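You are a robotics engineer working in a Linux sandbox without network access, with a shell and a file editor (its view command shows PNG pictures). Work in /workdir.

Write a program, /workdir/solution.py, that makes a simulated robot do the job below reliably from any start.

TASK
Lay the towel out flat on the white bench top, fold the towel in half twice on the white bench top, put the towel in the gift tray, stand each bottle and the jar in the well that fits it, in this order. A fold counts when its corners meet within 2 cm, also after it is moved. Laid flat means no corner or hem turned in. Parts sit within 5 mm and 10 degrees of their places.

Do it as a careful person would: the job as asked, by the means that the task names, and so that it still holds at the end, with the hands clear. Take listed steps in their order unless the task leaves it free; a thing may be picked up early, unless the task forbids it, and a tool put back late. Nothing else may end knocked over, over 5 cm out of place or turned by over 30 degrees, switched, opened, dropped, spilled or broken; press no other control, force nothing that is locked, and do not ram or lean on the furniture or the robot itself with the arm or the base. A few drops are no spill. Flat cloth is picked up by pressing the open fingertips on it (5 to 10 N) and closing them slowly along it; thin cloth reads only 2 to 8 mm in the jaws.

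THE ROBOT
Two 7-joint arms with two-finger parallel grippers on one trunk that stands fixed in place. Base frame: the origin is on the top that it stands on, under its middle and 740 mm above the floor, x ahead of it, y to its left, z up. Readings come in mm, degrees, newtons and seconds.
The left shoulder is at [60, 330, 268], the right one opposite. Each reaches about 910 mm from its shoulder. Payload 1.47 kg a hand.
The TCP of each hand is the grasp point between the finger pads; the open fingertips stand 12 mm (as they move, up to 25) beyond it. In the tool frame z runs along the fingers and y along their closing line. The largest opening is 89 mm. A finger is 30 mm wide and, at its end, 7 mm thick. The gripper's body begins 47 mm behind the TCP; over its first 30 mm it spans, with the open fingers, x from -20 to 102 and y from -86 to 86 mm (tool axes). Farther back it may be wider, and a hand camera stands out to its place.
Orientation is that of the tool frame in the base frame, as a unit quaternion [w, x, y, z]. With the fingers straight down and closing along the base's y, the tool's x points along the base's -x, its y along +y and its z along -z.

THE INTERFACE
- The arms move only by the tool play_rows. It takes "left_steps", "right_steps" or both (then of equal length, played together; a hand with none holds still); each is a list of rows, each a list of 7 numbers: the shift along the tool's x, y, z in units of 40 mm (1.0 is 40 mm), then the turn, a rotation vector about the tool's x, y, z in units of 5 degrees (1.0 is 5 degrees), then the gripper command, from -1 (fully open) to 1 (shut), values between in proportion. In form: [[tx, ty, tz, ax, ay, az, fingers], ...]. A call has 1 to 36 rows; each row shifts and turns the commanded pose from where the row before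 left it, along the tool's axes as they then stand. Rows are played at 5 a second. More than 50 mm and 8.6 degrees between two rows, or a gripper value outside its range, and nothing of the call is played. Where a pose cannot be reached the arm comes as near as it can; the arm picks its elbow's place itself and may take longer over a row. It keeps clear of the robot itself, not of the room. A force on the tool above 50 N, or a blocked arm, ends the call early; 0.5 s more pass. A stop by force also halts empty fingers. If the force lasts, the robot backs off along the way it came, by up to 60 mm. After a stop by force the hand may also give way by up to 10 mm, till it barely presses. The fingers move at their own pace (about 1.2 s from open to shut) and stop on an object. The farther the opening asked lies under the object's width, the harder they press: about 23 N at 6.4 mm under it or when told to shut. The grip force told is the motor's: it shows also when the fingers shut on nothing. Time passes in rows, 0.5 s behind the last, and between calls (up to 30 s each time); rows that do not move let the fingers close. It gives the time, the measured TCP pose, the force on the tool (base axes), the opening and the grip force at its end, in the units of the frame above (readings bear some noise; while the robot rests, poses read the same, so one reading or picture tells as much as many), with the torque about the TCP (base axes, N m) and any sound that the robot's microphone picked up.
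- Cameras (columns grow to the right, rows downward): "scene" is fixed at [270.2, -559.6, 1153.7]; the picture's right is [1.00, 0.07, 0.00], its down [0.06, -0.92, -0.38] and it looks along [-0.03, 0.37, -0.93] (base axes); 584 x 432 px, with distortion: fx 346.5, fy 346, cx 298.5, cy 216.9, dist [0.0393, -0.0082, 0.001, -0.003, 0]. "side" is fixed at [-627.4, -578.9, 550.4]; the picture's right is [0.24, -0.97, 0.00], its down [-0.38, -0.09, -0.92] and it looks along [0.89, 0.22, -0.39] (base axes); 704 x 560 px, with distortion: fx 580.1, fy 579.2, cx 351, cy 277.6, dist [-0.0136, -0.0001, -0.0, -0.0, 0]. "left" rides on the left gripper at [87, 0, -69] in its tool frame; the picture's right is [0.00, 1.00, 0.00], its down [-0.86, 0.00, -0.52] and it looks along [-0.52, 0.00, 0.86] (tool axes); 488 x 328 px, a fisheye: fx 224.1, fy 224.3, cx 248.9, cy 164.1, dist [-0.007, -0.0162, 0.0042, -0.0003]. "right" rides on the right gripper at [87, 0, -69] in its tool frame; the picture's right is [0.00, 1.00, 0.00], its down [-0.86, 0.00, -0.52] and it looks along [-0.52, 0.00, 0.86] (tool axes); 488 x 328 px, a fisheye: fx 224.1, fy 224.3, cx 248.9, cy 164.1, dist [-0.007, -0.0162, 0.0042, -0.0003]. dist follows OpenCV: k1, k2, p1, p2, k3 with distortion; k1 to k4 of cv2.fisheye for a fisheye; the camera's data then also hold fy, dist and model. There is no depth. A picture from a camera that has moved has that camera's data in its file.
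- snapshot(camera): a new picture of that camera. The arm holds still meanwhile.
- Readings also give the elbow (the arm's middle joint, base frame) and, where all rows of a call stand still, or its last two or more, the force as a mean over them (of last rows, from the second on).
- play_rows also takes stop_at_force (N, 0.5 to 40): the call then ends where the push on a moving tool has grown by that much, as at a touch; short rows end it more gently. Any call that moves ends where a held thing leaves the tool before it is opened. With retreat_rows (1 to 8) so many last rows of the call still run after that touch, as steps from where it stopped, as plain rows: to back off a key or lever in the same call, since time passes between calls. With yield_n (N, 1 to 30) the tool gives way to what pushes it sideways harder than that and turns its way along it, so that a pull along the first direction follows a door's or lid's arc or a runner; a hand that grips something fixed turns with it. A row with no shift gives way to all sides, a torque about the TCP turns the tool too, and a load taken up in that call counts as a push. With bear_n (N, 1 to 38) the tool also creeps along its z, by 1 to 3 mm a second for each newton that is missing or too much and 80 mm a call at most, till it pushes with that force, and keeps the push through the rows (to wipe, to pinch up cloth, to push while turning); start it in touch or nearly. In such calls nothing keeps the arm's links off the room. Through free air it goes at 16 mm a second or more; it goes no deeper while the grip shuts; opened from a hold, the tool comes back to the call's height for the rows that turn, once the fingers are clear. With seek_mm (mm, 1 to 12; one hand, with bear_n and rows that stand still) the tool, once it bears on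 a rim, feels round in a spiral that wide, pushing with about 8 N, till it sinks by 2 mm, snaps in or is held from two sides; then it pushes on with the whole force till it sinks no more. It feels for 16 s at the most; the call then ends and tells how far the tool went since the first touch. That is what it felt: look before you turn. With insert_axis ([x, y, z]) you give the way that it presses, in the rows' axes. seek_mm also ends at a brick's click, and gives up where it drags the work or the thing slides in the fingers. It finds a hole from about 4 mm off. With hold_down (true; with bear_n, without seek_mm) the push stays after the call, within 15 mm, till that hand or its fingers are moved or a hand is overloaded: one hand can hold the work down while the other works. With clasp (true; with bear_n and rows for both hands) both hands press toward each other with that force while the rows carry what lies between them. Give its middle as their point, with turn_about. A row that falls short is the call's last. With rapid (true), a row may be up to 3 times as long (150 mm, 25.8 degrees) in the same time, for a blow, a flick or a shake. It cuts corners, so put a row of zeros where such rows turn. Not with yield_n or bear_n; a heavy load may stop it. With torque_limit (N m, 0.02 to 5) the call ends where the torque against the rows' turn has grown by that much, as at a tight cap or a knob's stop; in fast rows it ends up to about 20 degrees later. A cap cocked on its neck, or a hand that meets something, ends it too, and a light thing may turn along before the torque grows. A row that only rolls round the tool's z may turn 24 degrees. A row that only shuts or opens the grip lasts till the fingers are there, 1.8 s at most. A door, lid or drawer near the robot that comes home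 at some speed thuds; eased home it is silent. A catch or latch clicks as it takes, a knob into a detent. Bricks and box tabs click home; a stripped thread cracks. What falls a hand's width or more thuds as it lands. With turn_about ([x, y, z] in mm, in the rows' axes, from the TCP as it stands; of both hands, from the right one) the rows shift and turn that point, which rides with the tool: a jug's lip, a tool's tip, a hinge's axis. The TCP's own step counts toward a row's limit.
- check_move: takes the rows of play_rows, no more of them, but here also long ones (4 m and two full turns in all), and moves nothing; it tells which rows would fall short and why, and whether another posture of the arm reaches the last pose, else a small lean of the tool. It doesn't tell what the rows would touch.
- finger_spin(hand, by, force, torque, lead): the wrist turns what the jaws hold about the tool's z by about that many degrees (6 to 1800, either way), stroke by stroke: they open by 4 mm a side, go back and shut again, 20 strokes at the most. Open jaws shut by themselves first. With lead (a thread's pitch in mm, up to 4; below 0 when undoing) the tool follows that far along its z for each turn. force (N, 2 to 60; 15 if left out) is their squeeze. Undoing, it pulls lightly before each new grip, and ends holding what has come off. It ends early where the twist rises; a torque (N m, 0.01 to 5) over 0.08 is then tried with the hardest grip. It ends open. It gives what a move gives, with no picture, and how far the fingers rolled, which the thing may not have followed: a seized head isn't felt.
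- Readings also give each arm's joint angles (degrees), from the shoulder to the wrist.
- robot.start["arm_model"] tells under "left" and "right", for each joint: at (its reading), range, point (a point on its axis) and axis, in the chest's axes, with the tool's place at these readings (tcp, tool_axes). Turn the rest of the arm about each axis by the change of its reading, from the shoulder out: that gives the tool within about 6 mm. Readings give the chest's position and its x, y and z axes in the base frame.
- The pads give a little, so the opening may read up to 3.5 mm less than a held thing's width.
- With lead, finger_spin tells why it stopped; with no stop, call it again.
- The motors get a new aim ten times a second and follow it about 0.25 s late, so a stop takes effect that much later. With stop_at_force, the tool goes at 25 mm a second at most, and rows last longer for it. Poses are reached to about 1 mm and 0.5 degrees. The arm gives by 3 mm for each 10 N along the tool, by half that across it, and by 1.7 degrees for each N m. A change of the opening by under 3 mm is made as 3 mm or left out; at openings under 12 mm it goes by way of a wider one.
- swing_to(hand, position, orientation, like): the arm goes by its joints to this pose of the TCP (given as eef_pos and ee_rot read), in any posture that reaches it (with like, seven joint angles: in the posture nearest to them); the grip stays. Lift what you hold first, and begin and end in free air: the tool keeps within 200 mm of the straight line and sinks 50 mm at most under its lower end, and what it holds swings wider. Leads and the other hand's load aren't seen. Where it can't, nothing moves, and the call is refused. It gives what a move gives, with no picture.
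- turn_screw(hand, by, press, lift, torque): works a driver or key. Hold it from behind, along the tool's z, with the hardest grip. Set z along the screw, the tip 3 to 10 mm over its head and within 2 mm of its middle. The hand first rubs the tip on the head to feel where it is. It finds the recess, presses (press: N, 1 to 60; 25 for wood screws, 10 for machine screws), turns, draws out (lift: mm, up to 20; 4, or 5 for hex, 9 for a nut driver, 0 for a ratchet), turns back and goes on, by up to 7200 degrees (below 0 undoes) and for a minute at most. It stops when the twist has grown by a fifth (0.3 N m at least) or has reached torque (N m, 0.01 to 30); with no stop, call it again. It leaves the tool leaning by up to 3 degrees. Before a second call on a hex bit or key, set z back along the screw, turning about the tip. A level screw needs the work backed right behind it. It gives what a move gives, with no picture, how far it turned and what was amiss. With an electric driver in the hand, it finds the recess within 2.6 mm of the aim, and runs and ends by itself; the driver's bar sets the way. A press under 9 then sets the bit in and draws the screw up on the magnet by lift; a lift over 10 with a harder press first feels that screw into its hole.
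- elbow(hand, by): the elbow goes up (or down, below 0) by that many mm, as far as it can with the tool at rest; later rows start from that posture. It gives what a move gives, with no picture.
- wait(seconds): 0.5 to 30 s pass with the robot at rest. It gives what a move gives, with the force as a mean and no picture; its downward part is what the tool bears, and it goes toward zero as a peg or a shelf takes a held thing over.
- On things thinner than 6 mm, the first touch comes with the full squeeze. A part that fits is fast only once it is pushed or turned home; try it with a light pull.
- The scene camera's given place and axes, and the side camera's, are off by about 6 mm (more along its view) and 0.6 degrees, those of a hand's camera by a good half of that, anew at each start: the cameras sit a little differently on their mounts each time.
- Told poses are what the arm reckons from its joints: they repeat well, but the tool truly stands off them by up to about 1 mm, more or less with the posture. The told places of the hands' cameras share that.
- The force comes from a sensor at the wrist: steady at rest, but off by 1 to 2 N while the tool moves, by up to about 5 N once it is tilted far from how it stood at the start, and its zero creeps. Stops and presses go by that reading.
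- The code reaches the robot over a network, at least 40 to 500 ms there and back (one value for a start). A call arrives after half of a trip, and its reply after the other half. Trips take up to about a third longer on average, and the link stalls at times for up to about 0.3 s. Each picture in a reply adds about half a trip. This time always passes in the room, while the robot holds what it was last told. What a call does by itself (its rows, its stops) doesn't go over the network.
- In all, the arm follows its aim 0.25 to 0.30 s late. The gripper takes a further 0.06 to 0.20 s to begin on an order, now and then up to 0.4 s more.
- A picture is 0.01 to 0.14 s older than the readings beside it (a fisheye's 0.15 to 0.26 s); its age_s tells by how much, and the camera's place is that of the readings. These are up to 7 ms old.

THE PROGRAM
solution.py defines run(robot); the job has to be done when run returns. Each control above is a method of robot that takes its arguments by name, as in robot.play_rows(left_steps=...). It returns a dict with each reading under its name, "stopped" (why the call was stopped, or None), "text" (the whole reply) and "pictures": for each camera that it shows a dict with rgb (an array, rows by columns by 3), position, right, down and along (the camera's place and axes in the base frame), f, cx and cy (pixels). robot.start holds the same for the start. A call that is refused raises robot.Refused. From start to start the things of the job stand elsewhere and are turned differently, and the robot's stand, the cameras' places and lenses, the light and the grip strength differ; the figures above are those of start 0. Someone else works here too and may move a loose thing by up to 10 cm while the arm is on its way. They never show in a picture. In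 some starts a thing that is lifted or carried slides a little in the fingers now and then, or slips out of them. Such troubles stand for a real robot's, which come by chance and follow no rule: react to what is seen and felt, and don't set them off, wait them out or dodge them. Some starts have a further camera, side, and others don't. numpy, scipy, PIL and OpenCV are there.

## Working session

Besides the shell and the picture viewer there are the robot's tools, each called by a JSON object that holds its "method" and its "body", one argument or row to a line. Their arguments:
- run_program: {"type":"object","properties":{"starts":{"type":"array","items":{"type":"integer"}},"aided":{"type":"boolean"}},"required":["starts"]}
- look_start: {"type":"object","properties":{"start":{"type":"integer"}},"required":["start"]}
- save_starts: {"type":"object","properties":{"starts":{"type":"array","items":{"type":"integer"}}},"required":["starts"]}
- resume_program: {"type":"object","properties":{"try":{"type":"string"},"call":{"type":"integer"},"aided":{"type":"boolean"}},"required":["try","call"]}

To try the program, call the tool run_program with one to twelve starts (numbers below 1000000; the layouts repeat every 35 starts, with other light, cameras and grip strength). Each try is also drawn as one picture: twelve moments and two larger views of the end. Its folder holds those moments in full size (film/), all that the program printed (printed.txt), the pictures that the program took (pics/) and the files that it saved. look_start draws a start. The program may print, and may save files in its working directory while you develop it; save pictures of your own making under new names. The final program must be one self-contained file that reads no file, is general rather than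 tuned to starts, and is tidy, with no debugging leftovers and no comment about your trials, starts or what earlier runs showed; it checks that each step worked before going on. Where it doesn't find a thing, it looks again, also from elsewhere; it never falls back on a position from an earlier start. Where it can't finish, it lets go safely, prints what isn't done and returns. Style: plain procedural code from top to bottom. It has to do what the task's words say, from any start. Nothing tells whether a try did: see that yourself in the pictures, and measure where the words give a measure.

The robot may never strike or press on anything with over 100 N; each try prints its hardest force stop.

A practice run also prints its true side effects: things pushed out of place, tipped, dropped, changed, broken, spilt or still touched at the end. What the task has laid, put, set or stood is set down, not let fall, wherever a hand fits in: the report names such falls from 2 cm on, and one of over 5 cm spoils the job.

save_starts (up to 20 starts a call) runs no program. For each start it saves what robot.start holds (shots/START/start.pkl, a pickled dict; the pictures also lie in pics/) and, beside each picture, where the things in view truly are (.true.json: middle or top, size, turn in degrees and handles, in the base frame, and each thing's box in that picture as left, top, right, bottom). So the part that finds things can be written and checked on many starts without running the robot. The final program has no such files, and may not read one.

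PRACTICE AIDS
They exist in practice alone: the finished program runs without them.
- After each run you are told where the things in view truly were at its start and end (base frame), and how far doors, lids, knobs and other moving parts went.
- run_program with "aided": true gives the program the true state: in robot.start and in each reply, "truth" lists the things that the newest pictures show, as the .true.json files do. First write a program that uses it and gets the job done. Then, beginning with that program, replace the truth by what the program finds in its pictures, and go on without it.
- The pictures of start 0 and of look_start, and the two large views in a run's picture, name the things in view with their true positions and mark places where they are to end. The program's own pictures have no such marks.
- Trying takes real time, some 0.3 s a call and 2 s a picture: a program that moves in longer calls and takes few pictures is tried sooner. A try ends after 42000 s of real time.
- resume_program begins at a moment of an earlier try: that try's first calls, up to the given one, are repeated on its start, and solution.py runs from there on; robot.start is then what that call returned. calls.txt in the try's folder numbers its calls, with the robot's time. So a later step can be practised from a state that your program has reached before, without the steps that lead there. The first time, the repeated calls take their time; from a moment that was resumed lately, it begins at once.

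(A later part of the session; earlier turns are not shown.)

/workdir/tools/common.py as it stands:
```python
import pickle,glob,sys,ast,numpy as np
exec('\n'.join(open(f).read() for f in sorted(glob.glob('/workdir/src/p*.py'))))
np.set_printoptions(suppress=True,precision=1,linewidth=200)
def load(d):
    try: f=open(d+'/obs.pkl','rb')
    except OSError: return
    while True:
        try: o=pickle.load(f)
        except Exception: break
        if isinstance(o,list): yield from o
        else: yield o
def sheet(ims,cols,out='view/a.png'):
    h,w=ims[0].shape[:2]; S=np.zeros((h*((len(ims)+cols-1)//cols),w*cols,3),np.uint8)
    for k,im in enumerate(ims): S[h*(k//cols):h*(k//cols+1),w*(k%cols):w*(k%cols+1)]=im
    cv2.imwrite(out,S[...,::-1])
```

View /workdir/view/a.png

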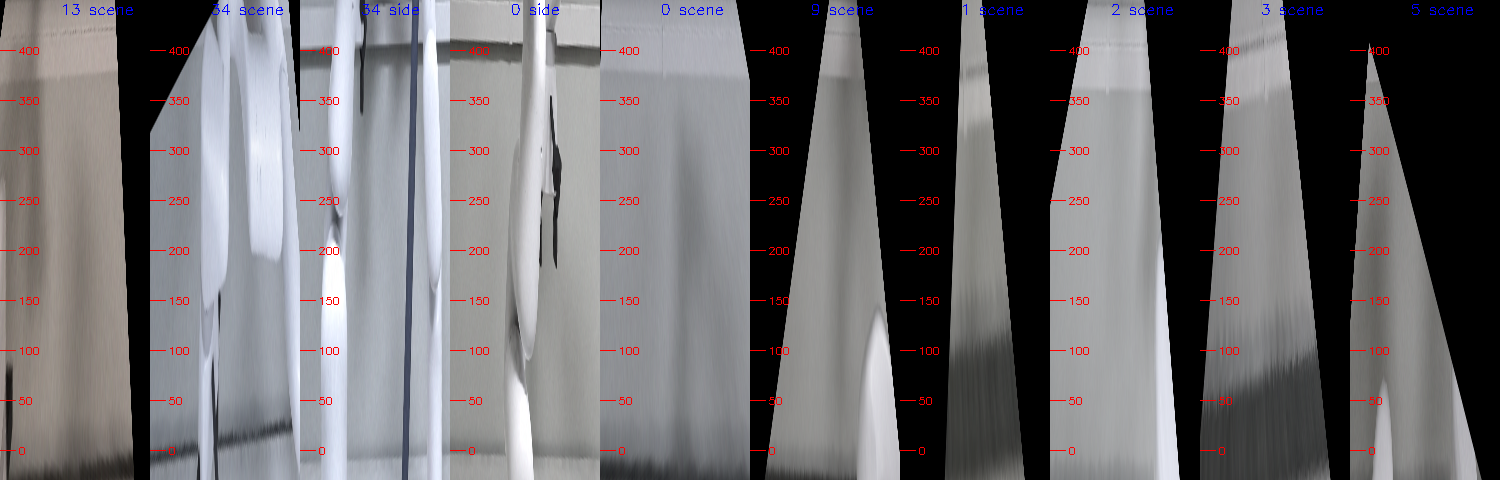

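```bash
cd /workdir && ls && wc -l src/*.py && cat src/p0_head.py src/p1_motion.py
```

```text
dev
pics
runs
shots
solution.py
src
start0
tools
view
    81 src/p0_head.py
   321 src/p1_motion.py
    91 src/p2_vision.py
   132 src/p3_towel_vision.py
   219 src/p4_things.py
   351 src/p5_flatten.py
   124 src/p6_fold.py
   222 src/p7_packet.py
   432 src/p8_containers.py
    45 src/p9_run.py
  2018 total
"""Lay a towel out flat, fold it twice, put it in the gift tray and stand two bottles and a jar in their wells.

Lengths are in mm and angles in degrees, in the base frame. A hand's pose is (x, y, z, yaw, pitch, roll): with pitch and
roll at zero the fingers point down and the tool's x, the side of its camera, points along yaw.
"""
import itertools

import cv2
import numpy as np
from scipy.ndimage import gaussian_filter1d, maximum_filter1d, median_filter
from scipy.optimize import least_squares
from scipy.spatial.distance import pdist
from scipy.spatial.transform import Rotation

HANDS = ("left", "right")
SIDE = {"left": 1, "right": -1}
SHOULDER = {"left": np.array([60.0, 330.0, 268.0]), "right": np.array([60.0, -330.0, 268.0])}
CAMERA_ON_TOOL = np.array([87.0, 0.0, -69.0])
WIDEST = 88.8
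SAFE_Z = 170.0      # height of the TCP at which the fingers pass over everything on the bench
# Balls (x, y, z, radius in the tool frame) that enclose the fingers, the body, the wrist and the camera.
HAND_BALLS = np.array([[0, 22, 0, 24], [0, -22, 0, 24], [0, 42, -60, 40], [0, -42, -60, 40], [0, 0, -115, 56],
                       [0, 0, -175, 52], [0, 0, -245, 62], [87, 0, -69, 33], [62, 0, -112, 25]], float)

BENCH_SIZE = (800.0, 1280.0)
BENCH_FROM_TRAY = (-40.0, 350.0)
BACK_WALL, END_WALL = 420.0, -790.0     # from the bench's middle to the walls behind it and at its right end
TRAY_SHAPE = (350.0, 205.0, 1.0)
TRAY_HEIGHT, TRAY_FLOOR = 26.0, 5.0
TRAY_SIDE, RIM_INSIDE = 102.5, 96.5     # across the tray, from its middle to its rim's outer and inner faces
BAY_ALONG, BAY_END = -32.0, 105.0       # along the tray, from its middle to the towel bay's middle and far end
WELLS_ALONG, WELL_PLAY = 140.0, 2.0
# Shapes are (length, width, corner radius). The skirt is the cap's height and colour its colour; shade is that of
# the body and its label; grip is the height at which the TCP takes the container.
CONTAINERS = {
    "conditioner bottle": {"body": (32, 32, 16), "cap": (24, 24, 12), "height": 88, "skirt": 16, "grip": 56,
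                           "colour": "teal", "shade": "olive or teal"},
    "jar": {"body": (46, 46, 23), "cap": (46, 46, 23), "height": 46, "skirt": 12, "grip": 49,
            "colour": "teal", "shade": "cream"},
    "shampoo bottle": {"body": (38, 26, 3), "cap": (36, 24, 9), "height": 102, "skirt": 18, "grip": 74,
                       "colour": "purple", "shade": "black or purple"}}
TOWEL_LONG, TOWEL_SHORT = 440.0, 272.0
TOWEL_DIAGONAL = float(np.hypot(TOWEL_LONG, TOWEL_SHORT))

# What the program knows so far: the robot, its newest readings, the openings asked for and the places found.
known = {}


class Trouble(Exception):
    """A step that cannot be done."""


# ---------------------------------------------------------------- plane geometry

def wrap(angle):
    return (angle + 180) % 360 - 180


def unit(v):
    return v / (np.linalg.norm(v) + 1e-9)


def heading(v):
    return float(np.degrees(np.arctan2(v[1], v[0])))


def direction(angle):
    return np.array([np.cos(np.radians(angle)), np.sin(np.radians(angle))])


def to_base(frame, along, across):
    """A point given in a frame (x, y, angle), in the base frame."""
    return np.asarray(frame[:2]) + np.multiply.outer(along, direction(frame[2])) \
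        + np.multiply.outer(across, direction(frame[2] + 90))


def to_frame(frame, points):
    d = np.asarray(points)[..., :2] - frame[:2]
    return d @ direction(frame[2]), d @ direction(frame[2] + 90)


# ---------------------------------------------------------------- moving the arms

def tool_axes(angles):
    yaw, pitch, roll = np.moveaxis(np.asarray(angles, float), -1, 0)
    return Rotation.from_euler("ZYX", np.stack([yaw, -pitch, roll + 180], -1), degrees=True).as_matrix()


def bearing(hand, point):
    return heading(np.asarray(point[:2]) - SHOULDER[hand][:2])


def unwound(hand, point, yaw):
    """The value of this yaw that the wrist reaches without passing its end stop."""
    return bearing(hand, point) + wrap(yaw - bearing(hand, point))


def pose_of(hand):
    reading = known["reading"]
    w, x, y, z = reading[hand + "_ee_rot"]
    yaw, pitch, roll = Rotation.from_quat([x, y, z, w]).as_euler("ZYX", degrees=True)
    point = reading[hand + "_eef_pos"]
    by_joints = bearing(hand, point) + SIDE[hand] * reading[hand + "_joint angles"][6]
    return np.array([*point, by_joints + wrap(yaw - by_joints), -pitch, wrap(roll - 180)])


def gap_of(hand):
    return known["reading"][hand + "_finger_gap"]


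def force_on(hand):
    reading = known["reading"]
    return np.array(reading.get(hand + "_mean force", reading[hand + "_contact_force"]))


def pose(point, z, yaw, pitch=0.0, roll=0.0):
    return np.array([point[0], point[1], z, yaw, pitch, roll], float)


def at_height(p, z):
    return np.array([p[0], p[1], z, *p[3:]])


def raised(hand, p, z):
    """A pose raised to at least this height. An arm that is almost stretched is drawn in as it rises."""
    out, rise = p[:2] - SHOULDER[hand][:2], max(z - p[2], 0)
    return pose(p[:2] - np.clip(np.linalg.norm(out) - 680, 0, rise / 3) * unit(out), p[2] + rise, *p[3:])


def balls_at(poses):
    poses = np.atleast_2d(poses)
    return poses[:, None, :3] + np.einsum("nij,bj->nbi", tool_axes(poses[:, 3:]), HAND_BALLS[:, :3])


def arm_balls(hand, poses):
    """The centres of the hand's balls, followed by four along the forearm with the elbow up."""
    balls = balls_at(poses)
    wrist = balls[:, 6] - SHOULDER[hand]
    outward = wrist * [1, 1, 0] / np.linalg.norm(wrist[:, :2], axis=1, keepdims=True)
    wrist = wrist - 76 * outward
    length = np.linalg.norm(wrist, axis=1, keepdims=True)
    rise = np.arcsin(wrist[:, 2:] / length) + np.arccos(np.clip((length - 34670 / length) / 595, -1, 1))
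    elbow = 298 * (np.cos(rise) * outward + np.sin(rise) * [0, 0, 1])
    forearm = SHOULDER[hand] + elbow[:, None] + np.linspace(0, 1, 4)[:, None] * (wrist - elbow)[:, None]
    return np.concatenate([balls, forearm], axis=1)


def hand_clearance(left_poses, right_poses):
    radii = np.concatenate([HAND_BALLS[:, 3], np.full(4, 62.0)])
    between = arm_balls("left", left_poses)[:, :, None] - arm_balls("right", right_poses)[:, None]
    return (np.linalg.norm(between, axis=-1) - radii[:, None] - radii).min()


def reach_margin(hand, poses):
    """How far these poses are inside the arm's reach and the wrist's range.

    Fingers that point away from the shoulder swing the elbow aside, and there is less room for that toward the mast.
    """
    poses = np.atleast_2d(poses)
    fingers = tool_axes(poses[:, 3:])[:, :, 2]
    flange = poses[:, :3] - 246.6 * fingers - SHOULDER[hand]
    along = (flange * fingers).sum(1)
    wrist = np.hypot(along, np.linalg.norm(flange - along[:, None] * fingers, axis=1) - 76)
    outward = np.degrees(np.arctan2(flange[:, 1], flange[:, 0]))
    away, aside = ((fingers[:, :2] * direction(outward + turn).T).sum(1) for turn in (0, -90 * SIDE[hand]))
    return min((645 - wrist).min(), 3 * (wrist - 134).min(), (np.hypot(flange[:, 0], flange[:, 1]) - 140).min(),
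               3 * (168 - abs(poses[:, 3] - outward)).min(), 300 * (0.35 + np.clip(aside, 0, 0.3) - away).min())


def wall_distance(points):
    """How far points are from the nearer of the walls behind the bench and at its right end, once these are known."""
    if "bench" not in known:
        return np.full(np.shape(points)[:-1], np.inf)
    along, across = to_frame(known["bench"], points)
    return np.minimum(BACK_WALL - along, across - END_WALL)


def room_margin(hand, poses):
    """How far the hand stays from the mast, the two arms' columns and the walls, and the elbow from the walls."""
    arm, radii = arm_balls(hand, poses), HAND_BALLS[:, 3]
    balls, elbow = arm[:, :len(radii)], arm[:, len(radii)]
    before_mast = np.maximum(balls[..., 0] - np.where(balls[..., 2] < 150, 80, 35), 0)
    margins = [np.hypot(before_mast, balls[..., 1]) - 33 - radii, wall_distance(balls) - radii,
               wall_distance(elbow) - 90]
    for column in HANDS:
        thickness = np.where(balls[..., 2] < 130, 65, 75 if column == hand else 115)
        margins.append(np.linalg.norm(balls[..., :2] - SHOULDER[column][:2], axis=-1) - thickness - radii)
    return min(margin.min() for margin in margins)


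def in_rows(ways, step=45.0, turn=8.0):
    """Cut each hand's list of poses into rows of limited length; the hands pass their poses together."""
    count = max(len(way) for way in ways.values())
    ways = {hand: list(way) + [way[-1]] * (count - len(way)) for hand, way in ways.items()}
    rows = {hand: [] for hand in ways}
    for k in range(1, count):
        legs = {hand: way[k] - way[k - 1] for hand, way in ways.items()}
        n = max(int(np.ceil(max(np.linalg.norm(leg[:3]) / step, np.linalg.norm(leg[3:]) / turn, 1)))
                for leg in legs.values())
        for hand, leg in legs.items():
            rows[hand] += [ways[hand][k - 1] + leg * (i + 1) / n for i in range(n)]
    return {hand: np.array(r) for hand, r in rows.items()}


def with_start(start, ways):
    return {hand: [start[hand], *way] for hand, way in ways.items()}


def way_margin(ways):
    """The least margin along planned ways: to the limits of reach, to the room and to the other hand, parked or not.

    The hands are taken to come down to the ways' first poses and to rise from their last.
    """
    rows = in_rows({hand: [raised(hand, way[0], SAFE_Z)] * 2 + [*way, raised(hand, way[-1], SAFE_Z)]
                    for hand, way in ways.items()}, 60, 15)
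    margin = min(min(reach_margin(hand, r), room_margin(hand, r)) for hand, r in rows.items())
    return min(margin, hand_clearance(*(rows[hand] if hand in rows else parked(hand) for hand in HANDS)) - 15)


def as_steps(hand, poses, gaps):
    poses = np.vstack([pose_of(hand), poses])
    axes = tool_axes(poses[:, 3:])
    shifts = np.einsum("nji,nj->ni", axes[:-1], np.diff(poses[:, :3], axis=0)) / 40
    turns = Rotation.from_matrix(axes[:-1].transpose(0, 2, 1) @ axes[1:]).as_rotvec(degrees=True) / 5
    return np.column_stack([shifts, turns, np.clip(1 - 2 * np.asarray(gaps) / WIDEST, -1, 1)]).tolist()


def reachable(hand, poses):
    """Whether the robot itself finds that the hand can go through these poses from where it is."""
    rows = in_rows({hand: [pose_of(hand), *poses]}, 200, 40)[hand]
    steps = as_steps(hand, rows, np.full(len(rows), known["gap"][hand]))
    return "every row is in reach" in known["robot"].check_move(**{hand + "_steps": steps})["text"]


def play(rows, gaps=None, **options):
    """Play up to 36 poses for each hand, with an opening for each. Returns why it stopped early, or None."""
    count = len(next(iter(rows.values())))
    left, right = (rows.get(hand, pose_of(hand)) for hand in HANDS)
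    if hand_clearance(left, right) < min(5, hand_clearance(pose_of("left"), pose_of("right")) - 2):
        raise Trouble("the hands would meet")
    gaps = {hand: np.broadcast_to((gaps or {}).get(hand, known["gap"][hand]), count) for hand in rows}
    steps = {hand + "_steps": as_steps(hand, rows[hand], gaps[hand]) for hand in rows}
    known["reading"] = known["robot"].play_rows(**steps, **options)
    known["gap"].update({hand: g[-1] for hand, g in gaps.items()})
    fell_short = "out of reach" in known["reading"]["text"]
    return known["reading"]["stopped"] or ("a pose was out of reach" if fell_short else None)


def let_slip(stopped):
    return stopped is not None and "left the tool" in stopped


def elbow_swing(hand, rows):
    """For an arm that stands by a wall or ends near its column, how much turning has moved its elbow by each row."""
    poses = np.vstack([pose_of(hand), rows])
    turning = abs(np.diff(poses[:, 3])) + abs(np.diff([bearing(hand, p) for p in poses]))
    cramped = wall_distance(SHOULDER[hand]) < 380 or np.linalg.norm(rows[-1, :2] - SHOULDER[hand][:2]) < 270
    return np.cumsum(turning) * cramped


def keep_elbow_in(hand):
    """Raise an elbow that has swung far aside or toward a wall."""
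    reading, plain = known["reading"], arm_balls(hand, pose_of(hand))[0, len(HAND_BALLS)]
    near_wall = wall_distance(reading[hand + "_elbow"]) < min(150, wall_distance(plain) - 20)
    if near_wall or abs(reading[hand + "_joint angles"][2]) > 28 and pose_of(hand)[2] > 120:
        known["reading"] = known["robot"].elbow(hand=hand, by=200)


def move(ways, gaps=None, step=45.0, **options):
    """Move each hand in straight lines through its list of poses. Returns why it stopped early, or None."""
    rows = in_rows({hand: [pose_of(hand), *way] for hand, way in ways.items()}, step)
    while len(next(iter(rows.values()))):
        swings = {hand: elbow_swing(hand, r)[:36] for hand, r in rows.items()}
        count = max(1, min((swing < 60).sum() for swing in swings.values()))
        stopped = play({hand: r[:count] for hand, r in rows.items()}, gaps, **options)
        if stopped:
            return stopped
        for hand in rows:
            if swings[hand][count - 1] > 15:
                keep_elbow_in(hand)
        rows = {hand: r[count:] for hand, r in rows.items()}
    return None


def go(ways, gaps=None, step=45.0):
    """Move through free air to the end, even if the fingers feel something leave them."""
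    stopped = move(ways, gaps, step)
    for _ in range(3):
        if let_slip(stopped):
            stopped = move({hand: rest_of(way, pose_of(hand)) for hand, way in ways.items()}, gaps, step)
    if stopped:
        raise Trouble("an arm was stopped: " + stopped)


def rest_of(way, now):
    """The poses of a way that still lie ahead."""
    for k in range(1, len(way)):
        a, b = way[k - 1][:3], way[k][:3]
        if np.linalg.norm(now[:3] - a) + np.linalg.norm(b - now[:3]) < np.linalg.norm(b - a) + 3:
            return way[k:]
    return way


def set_fingers(gaps, rows=3):
    play({hand: np.tile(pose_of(hand), (rows, 1)) for hand in gaps},
         {hand: np.linspace(known["gap"][hand], gap, rows + 1)[1:] for hand, gap in gaps.items()})


def kept_clear(hand, p):
    """A pose, moved away from the arm's own column and from the wall behind the bench if it is too near to them."""
    from_column = np.linalg.norm(balls_at(p)[0, :, :2] - SHOULDER[hand][:2], axis=1) - HAND_BALLS[:, 3]
    p = pose(p[:2] + max(85 - from_column.min(), 0) * direction(bearing(hand, p)), *p[2:])
    if "bench" not in known:
        return p
    excess = (to_frame(known["bench"], balls_at(p))[0] + HAND_BALLS[:, 3]).max() - BACK_WALL + 10
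    return pose(p[:2] - max(excess, 0) * direction(known["bench"][2]), *p[2:])


def way_between(hand, start, goal, height):
    """Up to a safe height, across, clear of the arm's own column and of the wall, and down to the goal."""
    if np.allclose(start, goal, atol=3):
        return [goal]
    column = SHOULDER[hand][:2]
    first, last = raised(hand, start, height), raised(hand, goal, height)
    middle = (first + last) / 2
    least = min(300, (np.linalg.norm(first[:2] - column) + np.linalg.norm(last[:2] - column)) / 2 + 40)
    if np.linalg.norm(middle[:2] - column) < least - 45:
        middle[:2] = column + least * direction((bearing(hand, first) + bearing(hand, last)) / 2)
    straight = [*np.linspace(first, middle, 5)[1:], *np.linspace(middle, last, 5)[1:-1]]
    bent = [kept_clear(hand, p) for p in straight]
    return [first, *([middle] if np.allclose(straight, bent) else bent), last, goal]


def parked(hand):
    """A pose as far out to the hand's own side as the walls allow, or close in and high while these are not known."""
    if hand not in known["places"]:
        spots = (45, 290, 380, 0), (20, 260, 380, -20), (0, 215, 510, -75), (-25, 230, 510, -75)
        poses = [pose(SHOULDER[hand][:2] + radius * direction(turn * SIDE[hand]), z, yaw * SIDE[hand])
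                 for turn, radius, z, yaw in spots]
        if "bench" not in known:
            return poses[-1]
        known["places"][hand] = max(poses, key=lambda p: min(room_margin(hand, p), 15))
    return known["places"][hand]


def unwind(hand):
    """Bring an empty arm whose first and third joints have wound up against each other back to its plain posture."""
    if abs(known["reading"][hand + "_joint angles"][2]) < 30:
        return
    if pose_of(hand)[2] < 220:
        go({hand: [at_height(pose_of(hand), 230)]})
    reading, here = known["reading"], pose_of(hand)
    joints, outward = reading[hand + "_joint angles"], bearing(hand, here)
    plain = [-SIDE[hand] * outward, joints[1] * np.cos(np.radians(joints[2])), 0, joints[3], 0, joints[5],
             SIDE[hand] * (here[3] - outward)]
    try:
        known["reading"] = known["robot"].swing_to(
            hand=hand, position=list(reading[hand + "_eef_pos"]), orientation=list(reading[hand + "_ee_rot"]),
            like=list(map(float, plain)))
    except known["robot"].Refused:
        pass


def make_room(wanted):
    """Part the hands, step by step, until both can rise and keep this clearance. A low hand is the last to give way."""
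    def room(poses):
        return hand_clearance(*(np.linspace(poses[hand], raised(hand, poses[hand], SAFE_Z), 4) for hand in HANDS))

    def gain(hand, p):
        astray = min(reach_margin(hand, p), room_margin(hand, p), 0)
        return (room({**now, hand: p}) - room(now)) * (1 if p[2] > 100 else 0.2) + astray

    for _ in range(8):
        now = {hand: pose_of(hand) for hand in HANDS}
        if room(now) < wanted:
            shifts = itertools.product((-30, 0, 30), (-30, 0, 30), (0, 30))
            steps = [(hand, now[hand] + [*shift, 0, 0, 0]) for shift in shifts for hand in HANDS]
            hand, p = max(steps, key=lambda step: gain(*step))
            go({hand: [p]})


def best_route(goals, height):
    """The hands' clearance and the legs of a route to their goals, or else aside, on which they keep apart."""
    start = {hand: pose_of(hand) for hand in HANDS}
    end = {hand: goals.get(hand, parked(hand)) for hand in HANDS}
    stops = [dict(zip(HANDS, pair)) for pair in itertools.product(*((end[h], parked(h), start[h]) for h in HANDS))]
    needed = min(15, *(hand_clearance(stop["left"], stop["right"]) - 1 for stop in (start, end)))
    best = (-np.inf, None)
    for between in itertools.chain(*(itertools.permutations(stops[1:-1], n) for n in range(3))):
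        route = [start, *between, end]
        legs = [{hand: way_between(hand, a[hand], b[hand], height) for hand in HANDS} for a, b in zip(route, route[1:])]
        clearance = min(hand_clearance(*in_rows(with_start(a, leg)).values()) for a, leg in zip(route, legs))
        best = max(best, (clearance, legs), key=lambda entry: entry[0])
        if best[0] >= needed:
            break
    return best


def travel(goals, gaps=None, height=SAFE_Z):
    """Bring the hands to their goals, or else aside, over everything on the bench and clear of each other."""
    for leg in best_route(goals, height)[1]:
        go(leg, gaps)
```

```bash
cd /workdir && cat tools/ikfit.py tools/fore.py tools/fore2.py
```

```text
exec(open('/workdir/tools/common.py').read())
M,D=pickle.load(open('runs/119_start18/ik.pkl','rb'))
def ja(hand,angles):
    m=M[hand]; points,axes=np.array(m['point'])+[0,0,268],np.array(m['axis'])
    for k,ch in enumerate(np.subtract(angles,m['at'])):
        t=Rotation.from_rotvec(ch*axes[k],degrees=True); points[k:],axes[k:]=points[k]+t.apply(points[k:]-points[k]),t.apply(axes[k:])
    return points,axes
def hs(h,q):
    P,A=ja(h,q); return P[3]+100*SIDE[h]*A[3]
def sim(d,w=np.ones(7),sub=2):
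    q=np.array(d['q0'],float); ps=np.vstack([d['p0'],d['rows']]); ps=np.array([a+(b-a)*k/sub for a,b in zip(ps,ps[1:]) for k in range(sub)]+[ps[-1]]); T=tool_axes(ps[:,3:])
    tw=np.hstack([np.diff(ps[:,:3],axis=0),Rotation.from_matrix(T[1:]@T[:-1].transpose(0,2,1)).as_rotvec()])
    for p,t in zip(ps,tw):
        P,A=ja(d['h'],q); J=np.hstack([np.cross(A,p[:3]-P),A]).T
        q+=np.degrees(w*(np.linalg.pinv(J*w)@t))
    return q
if __name__=='__main__':
  for sub in (1,2,4):
    e=np.array([np.linalg.norm(hs(d['h'],sim(d,sub=sub))-hs(d['h'],d['q1'])) for d in D if not d['st']]); print(sub,len(e),np.percentile(e,[50,80,95,100]))
  for d in D[:24]: print(d['h'][0],len(d['rows']),np.int32(d['q0'][:4]),np.int32(d['q1'][:4]),np.int32(sim(d)[:4]),d['st'] and d['st'][:40],np.int32(d['q2'][:4]) if 'q2' in d else '','plain J1 %.0f'%(-SIDE[d['h']]*bearing(d['h'],d['rows'][-1])))
exec(open('/workdir/tools/common.py').read())
import re
S=pickle.load(open('shots/34/start.pkl','rb')); M=S['arm_model']
if len(sys.argv)>1:
    print(M['left']); print(M['right']); print(pickle.load(open('shots/3/start.pkl','rb'))['arm_model']['left']==M['left'])
def fk(hand,q):
    m=M[hand]; J=[dict(point=p,axis=unit(np.array(a)),at=t) for p,a,t in zip(m['point'],m['axis'],m['at'])]
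    R=np.eye(3); t=np.zeros(3); pts=[];ax=[]
    for j,a in zip(J,q):
        p=R@np.array(j['point'])+t; u=R@np.array(j['axis']); pts.append(p); ax.append(u)
        r=Rotation.from_rotvec(u*(a-j['at']),degrees=True).as_matrix(); R=r@R; t=r@(t-p)+p
    return np.array(pts)+[0,0,268],np.array(ax),R@np.array(m['tcp'])+t+[0,0,268],R@np.array(m['tool_axes']).T
if __name__=='__main__':
  d='runs/118_start314'; known['bench']=np.array(ast.literal_eval(open(d+'/known.txt').read())['bench'])
  bl={int(x) for x in re.findall(r'STOP \[c(\d+) .*blocked',open(d+'/log.txt').read())}
  for l in open(d+'/joints.txt'):
    n=int(l.split()[0]); p,q=ast.literal_eval(re.search(r"\('l', (.*?)\)",l).group(1)); P,A,tcp,_=fk('left',q)
    if wall_distance(P[3])<175:
        nrm=direction(known['bench'][2]); print(n,'B' if n in bl else ' ',q[:4],'elbow',P[3].round(),'wd %.0f'%wall_distance(P[3]),'axis.n %.2f'%(A[3][:2]@nrm),'axz %.2f'%A[3][2],'err %.0f'%np.linalg.norm(tcp-p),['%.0f'%(wall_distance(P[3]+s*A[3]*np.sign(A[3][:2]@nrm))) for s in (70,90,110)])
import sys; args=sys.argv[1:]; sys.argv=sys.argv[:1]; __name__='x'
exec(open('/workdir/tools/fore.py').read())
def housing(h,q):
    P,A,_,_=fk(h,q); return P[3]+100*A[3]*SIDE[h]
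for pat in args:
  for d in sorted(glob.glob('runs/%s_*'%pat)):
    try: known['bench']=np.array(ast.literal_eval(open(d+'/known.txt').read())['bench'])
    except OSError: continue
    out={h:[] for h in HANDS}
    for l in open(d+'/joints.txt'):
        for h in HANDS:
            p,q=ast.literal_eval(re.search(r"\('%s', (.*?)\)"%h[0],l).group(1)); out[h].append((round(wall_distance(housing(h,q))-65),int(l.split()[0]),p,q[:4]))
    for h in HANDS:
        m=min(out[h])
        if m[0]<70: print(d[5:],h,known['bench'].round(),'n<25:',sum(o[0]<25 for o in out[h]),m)
```

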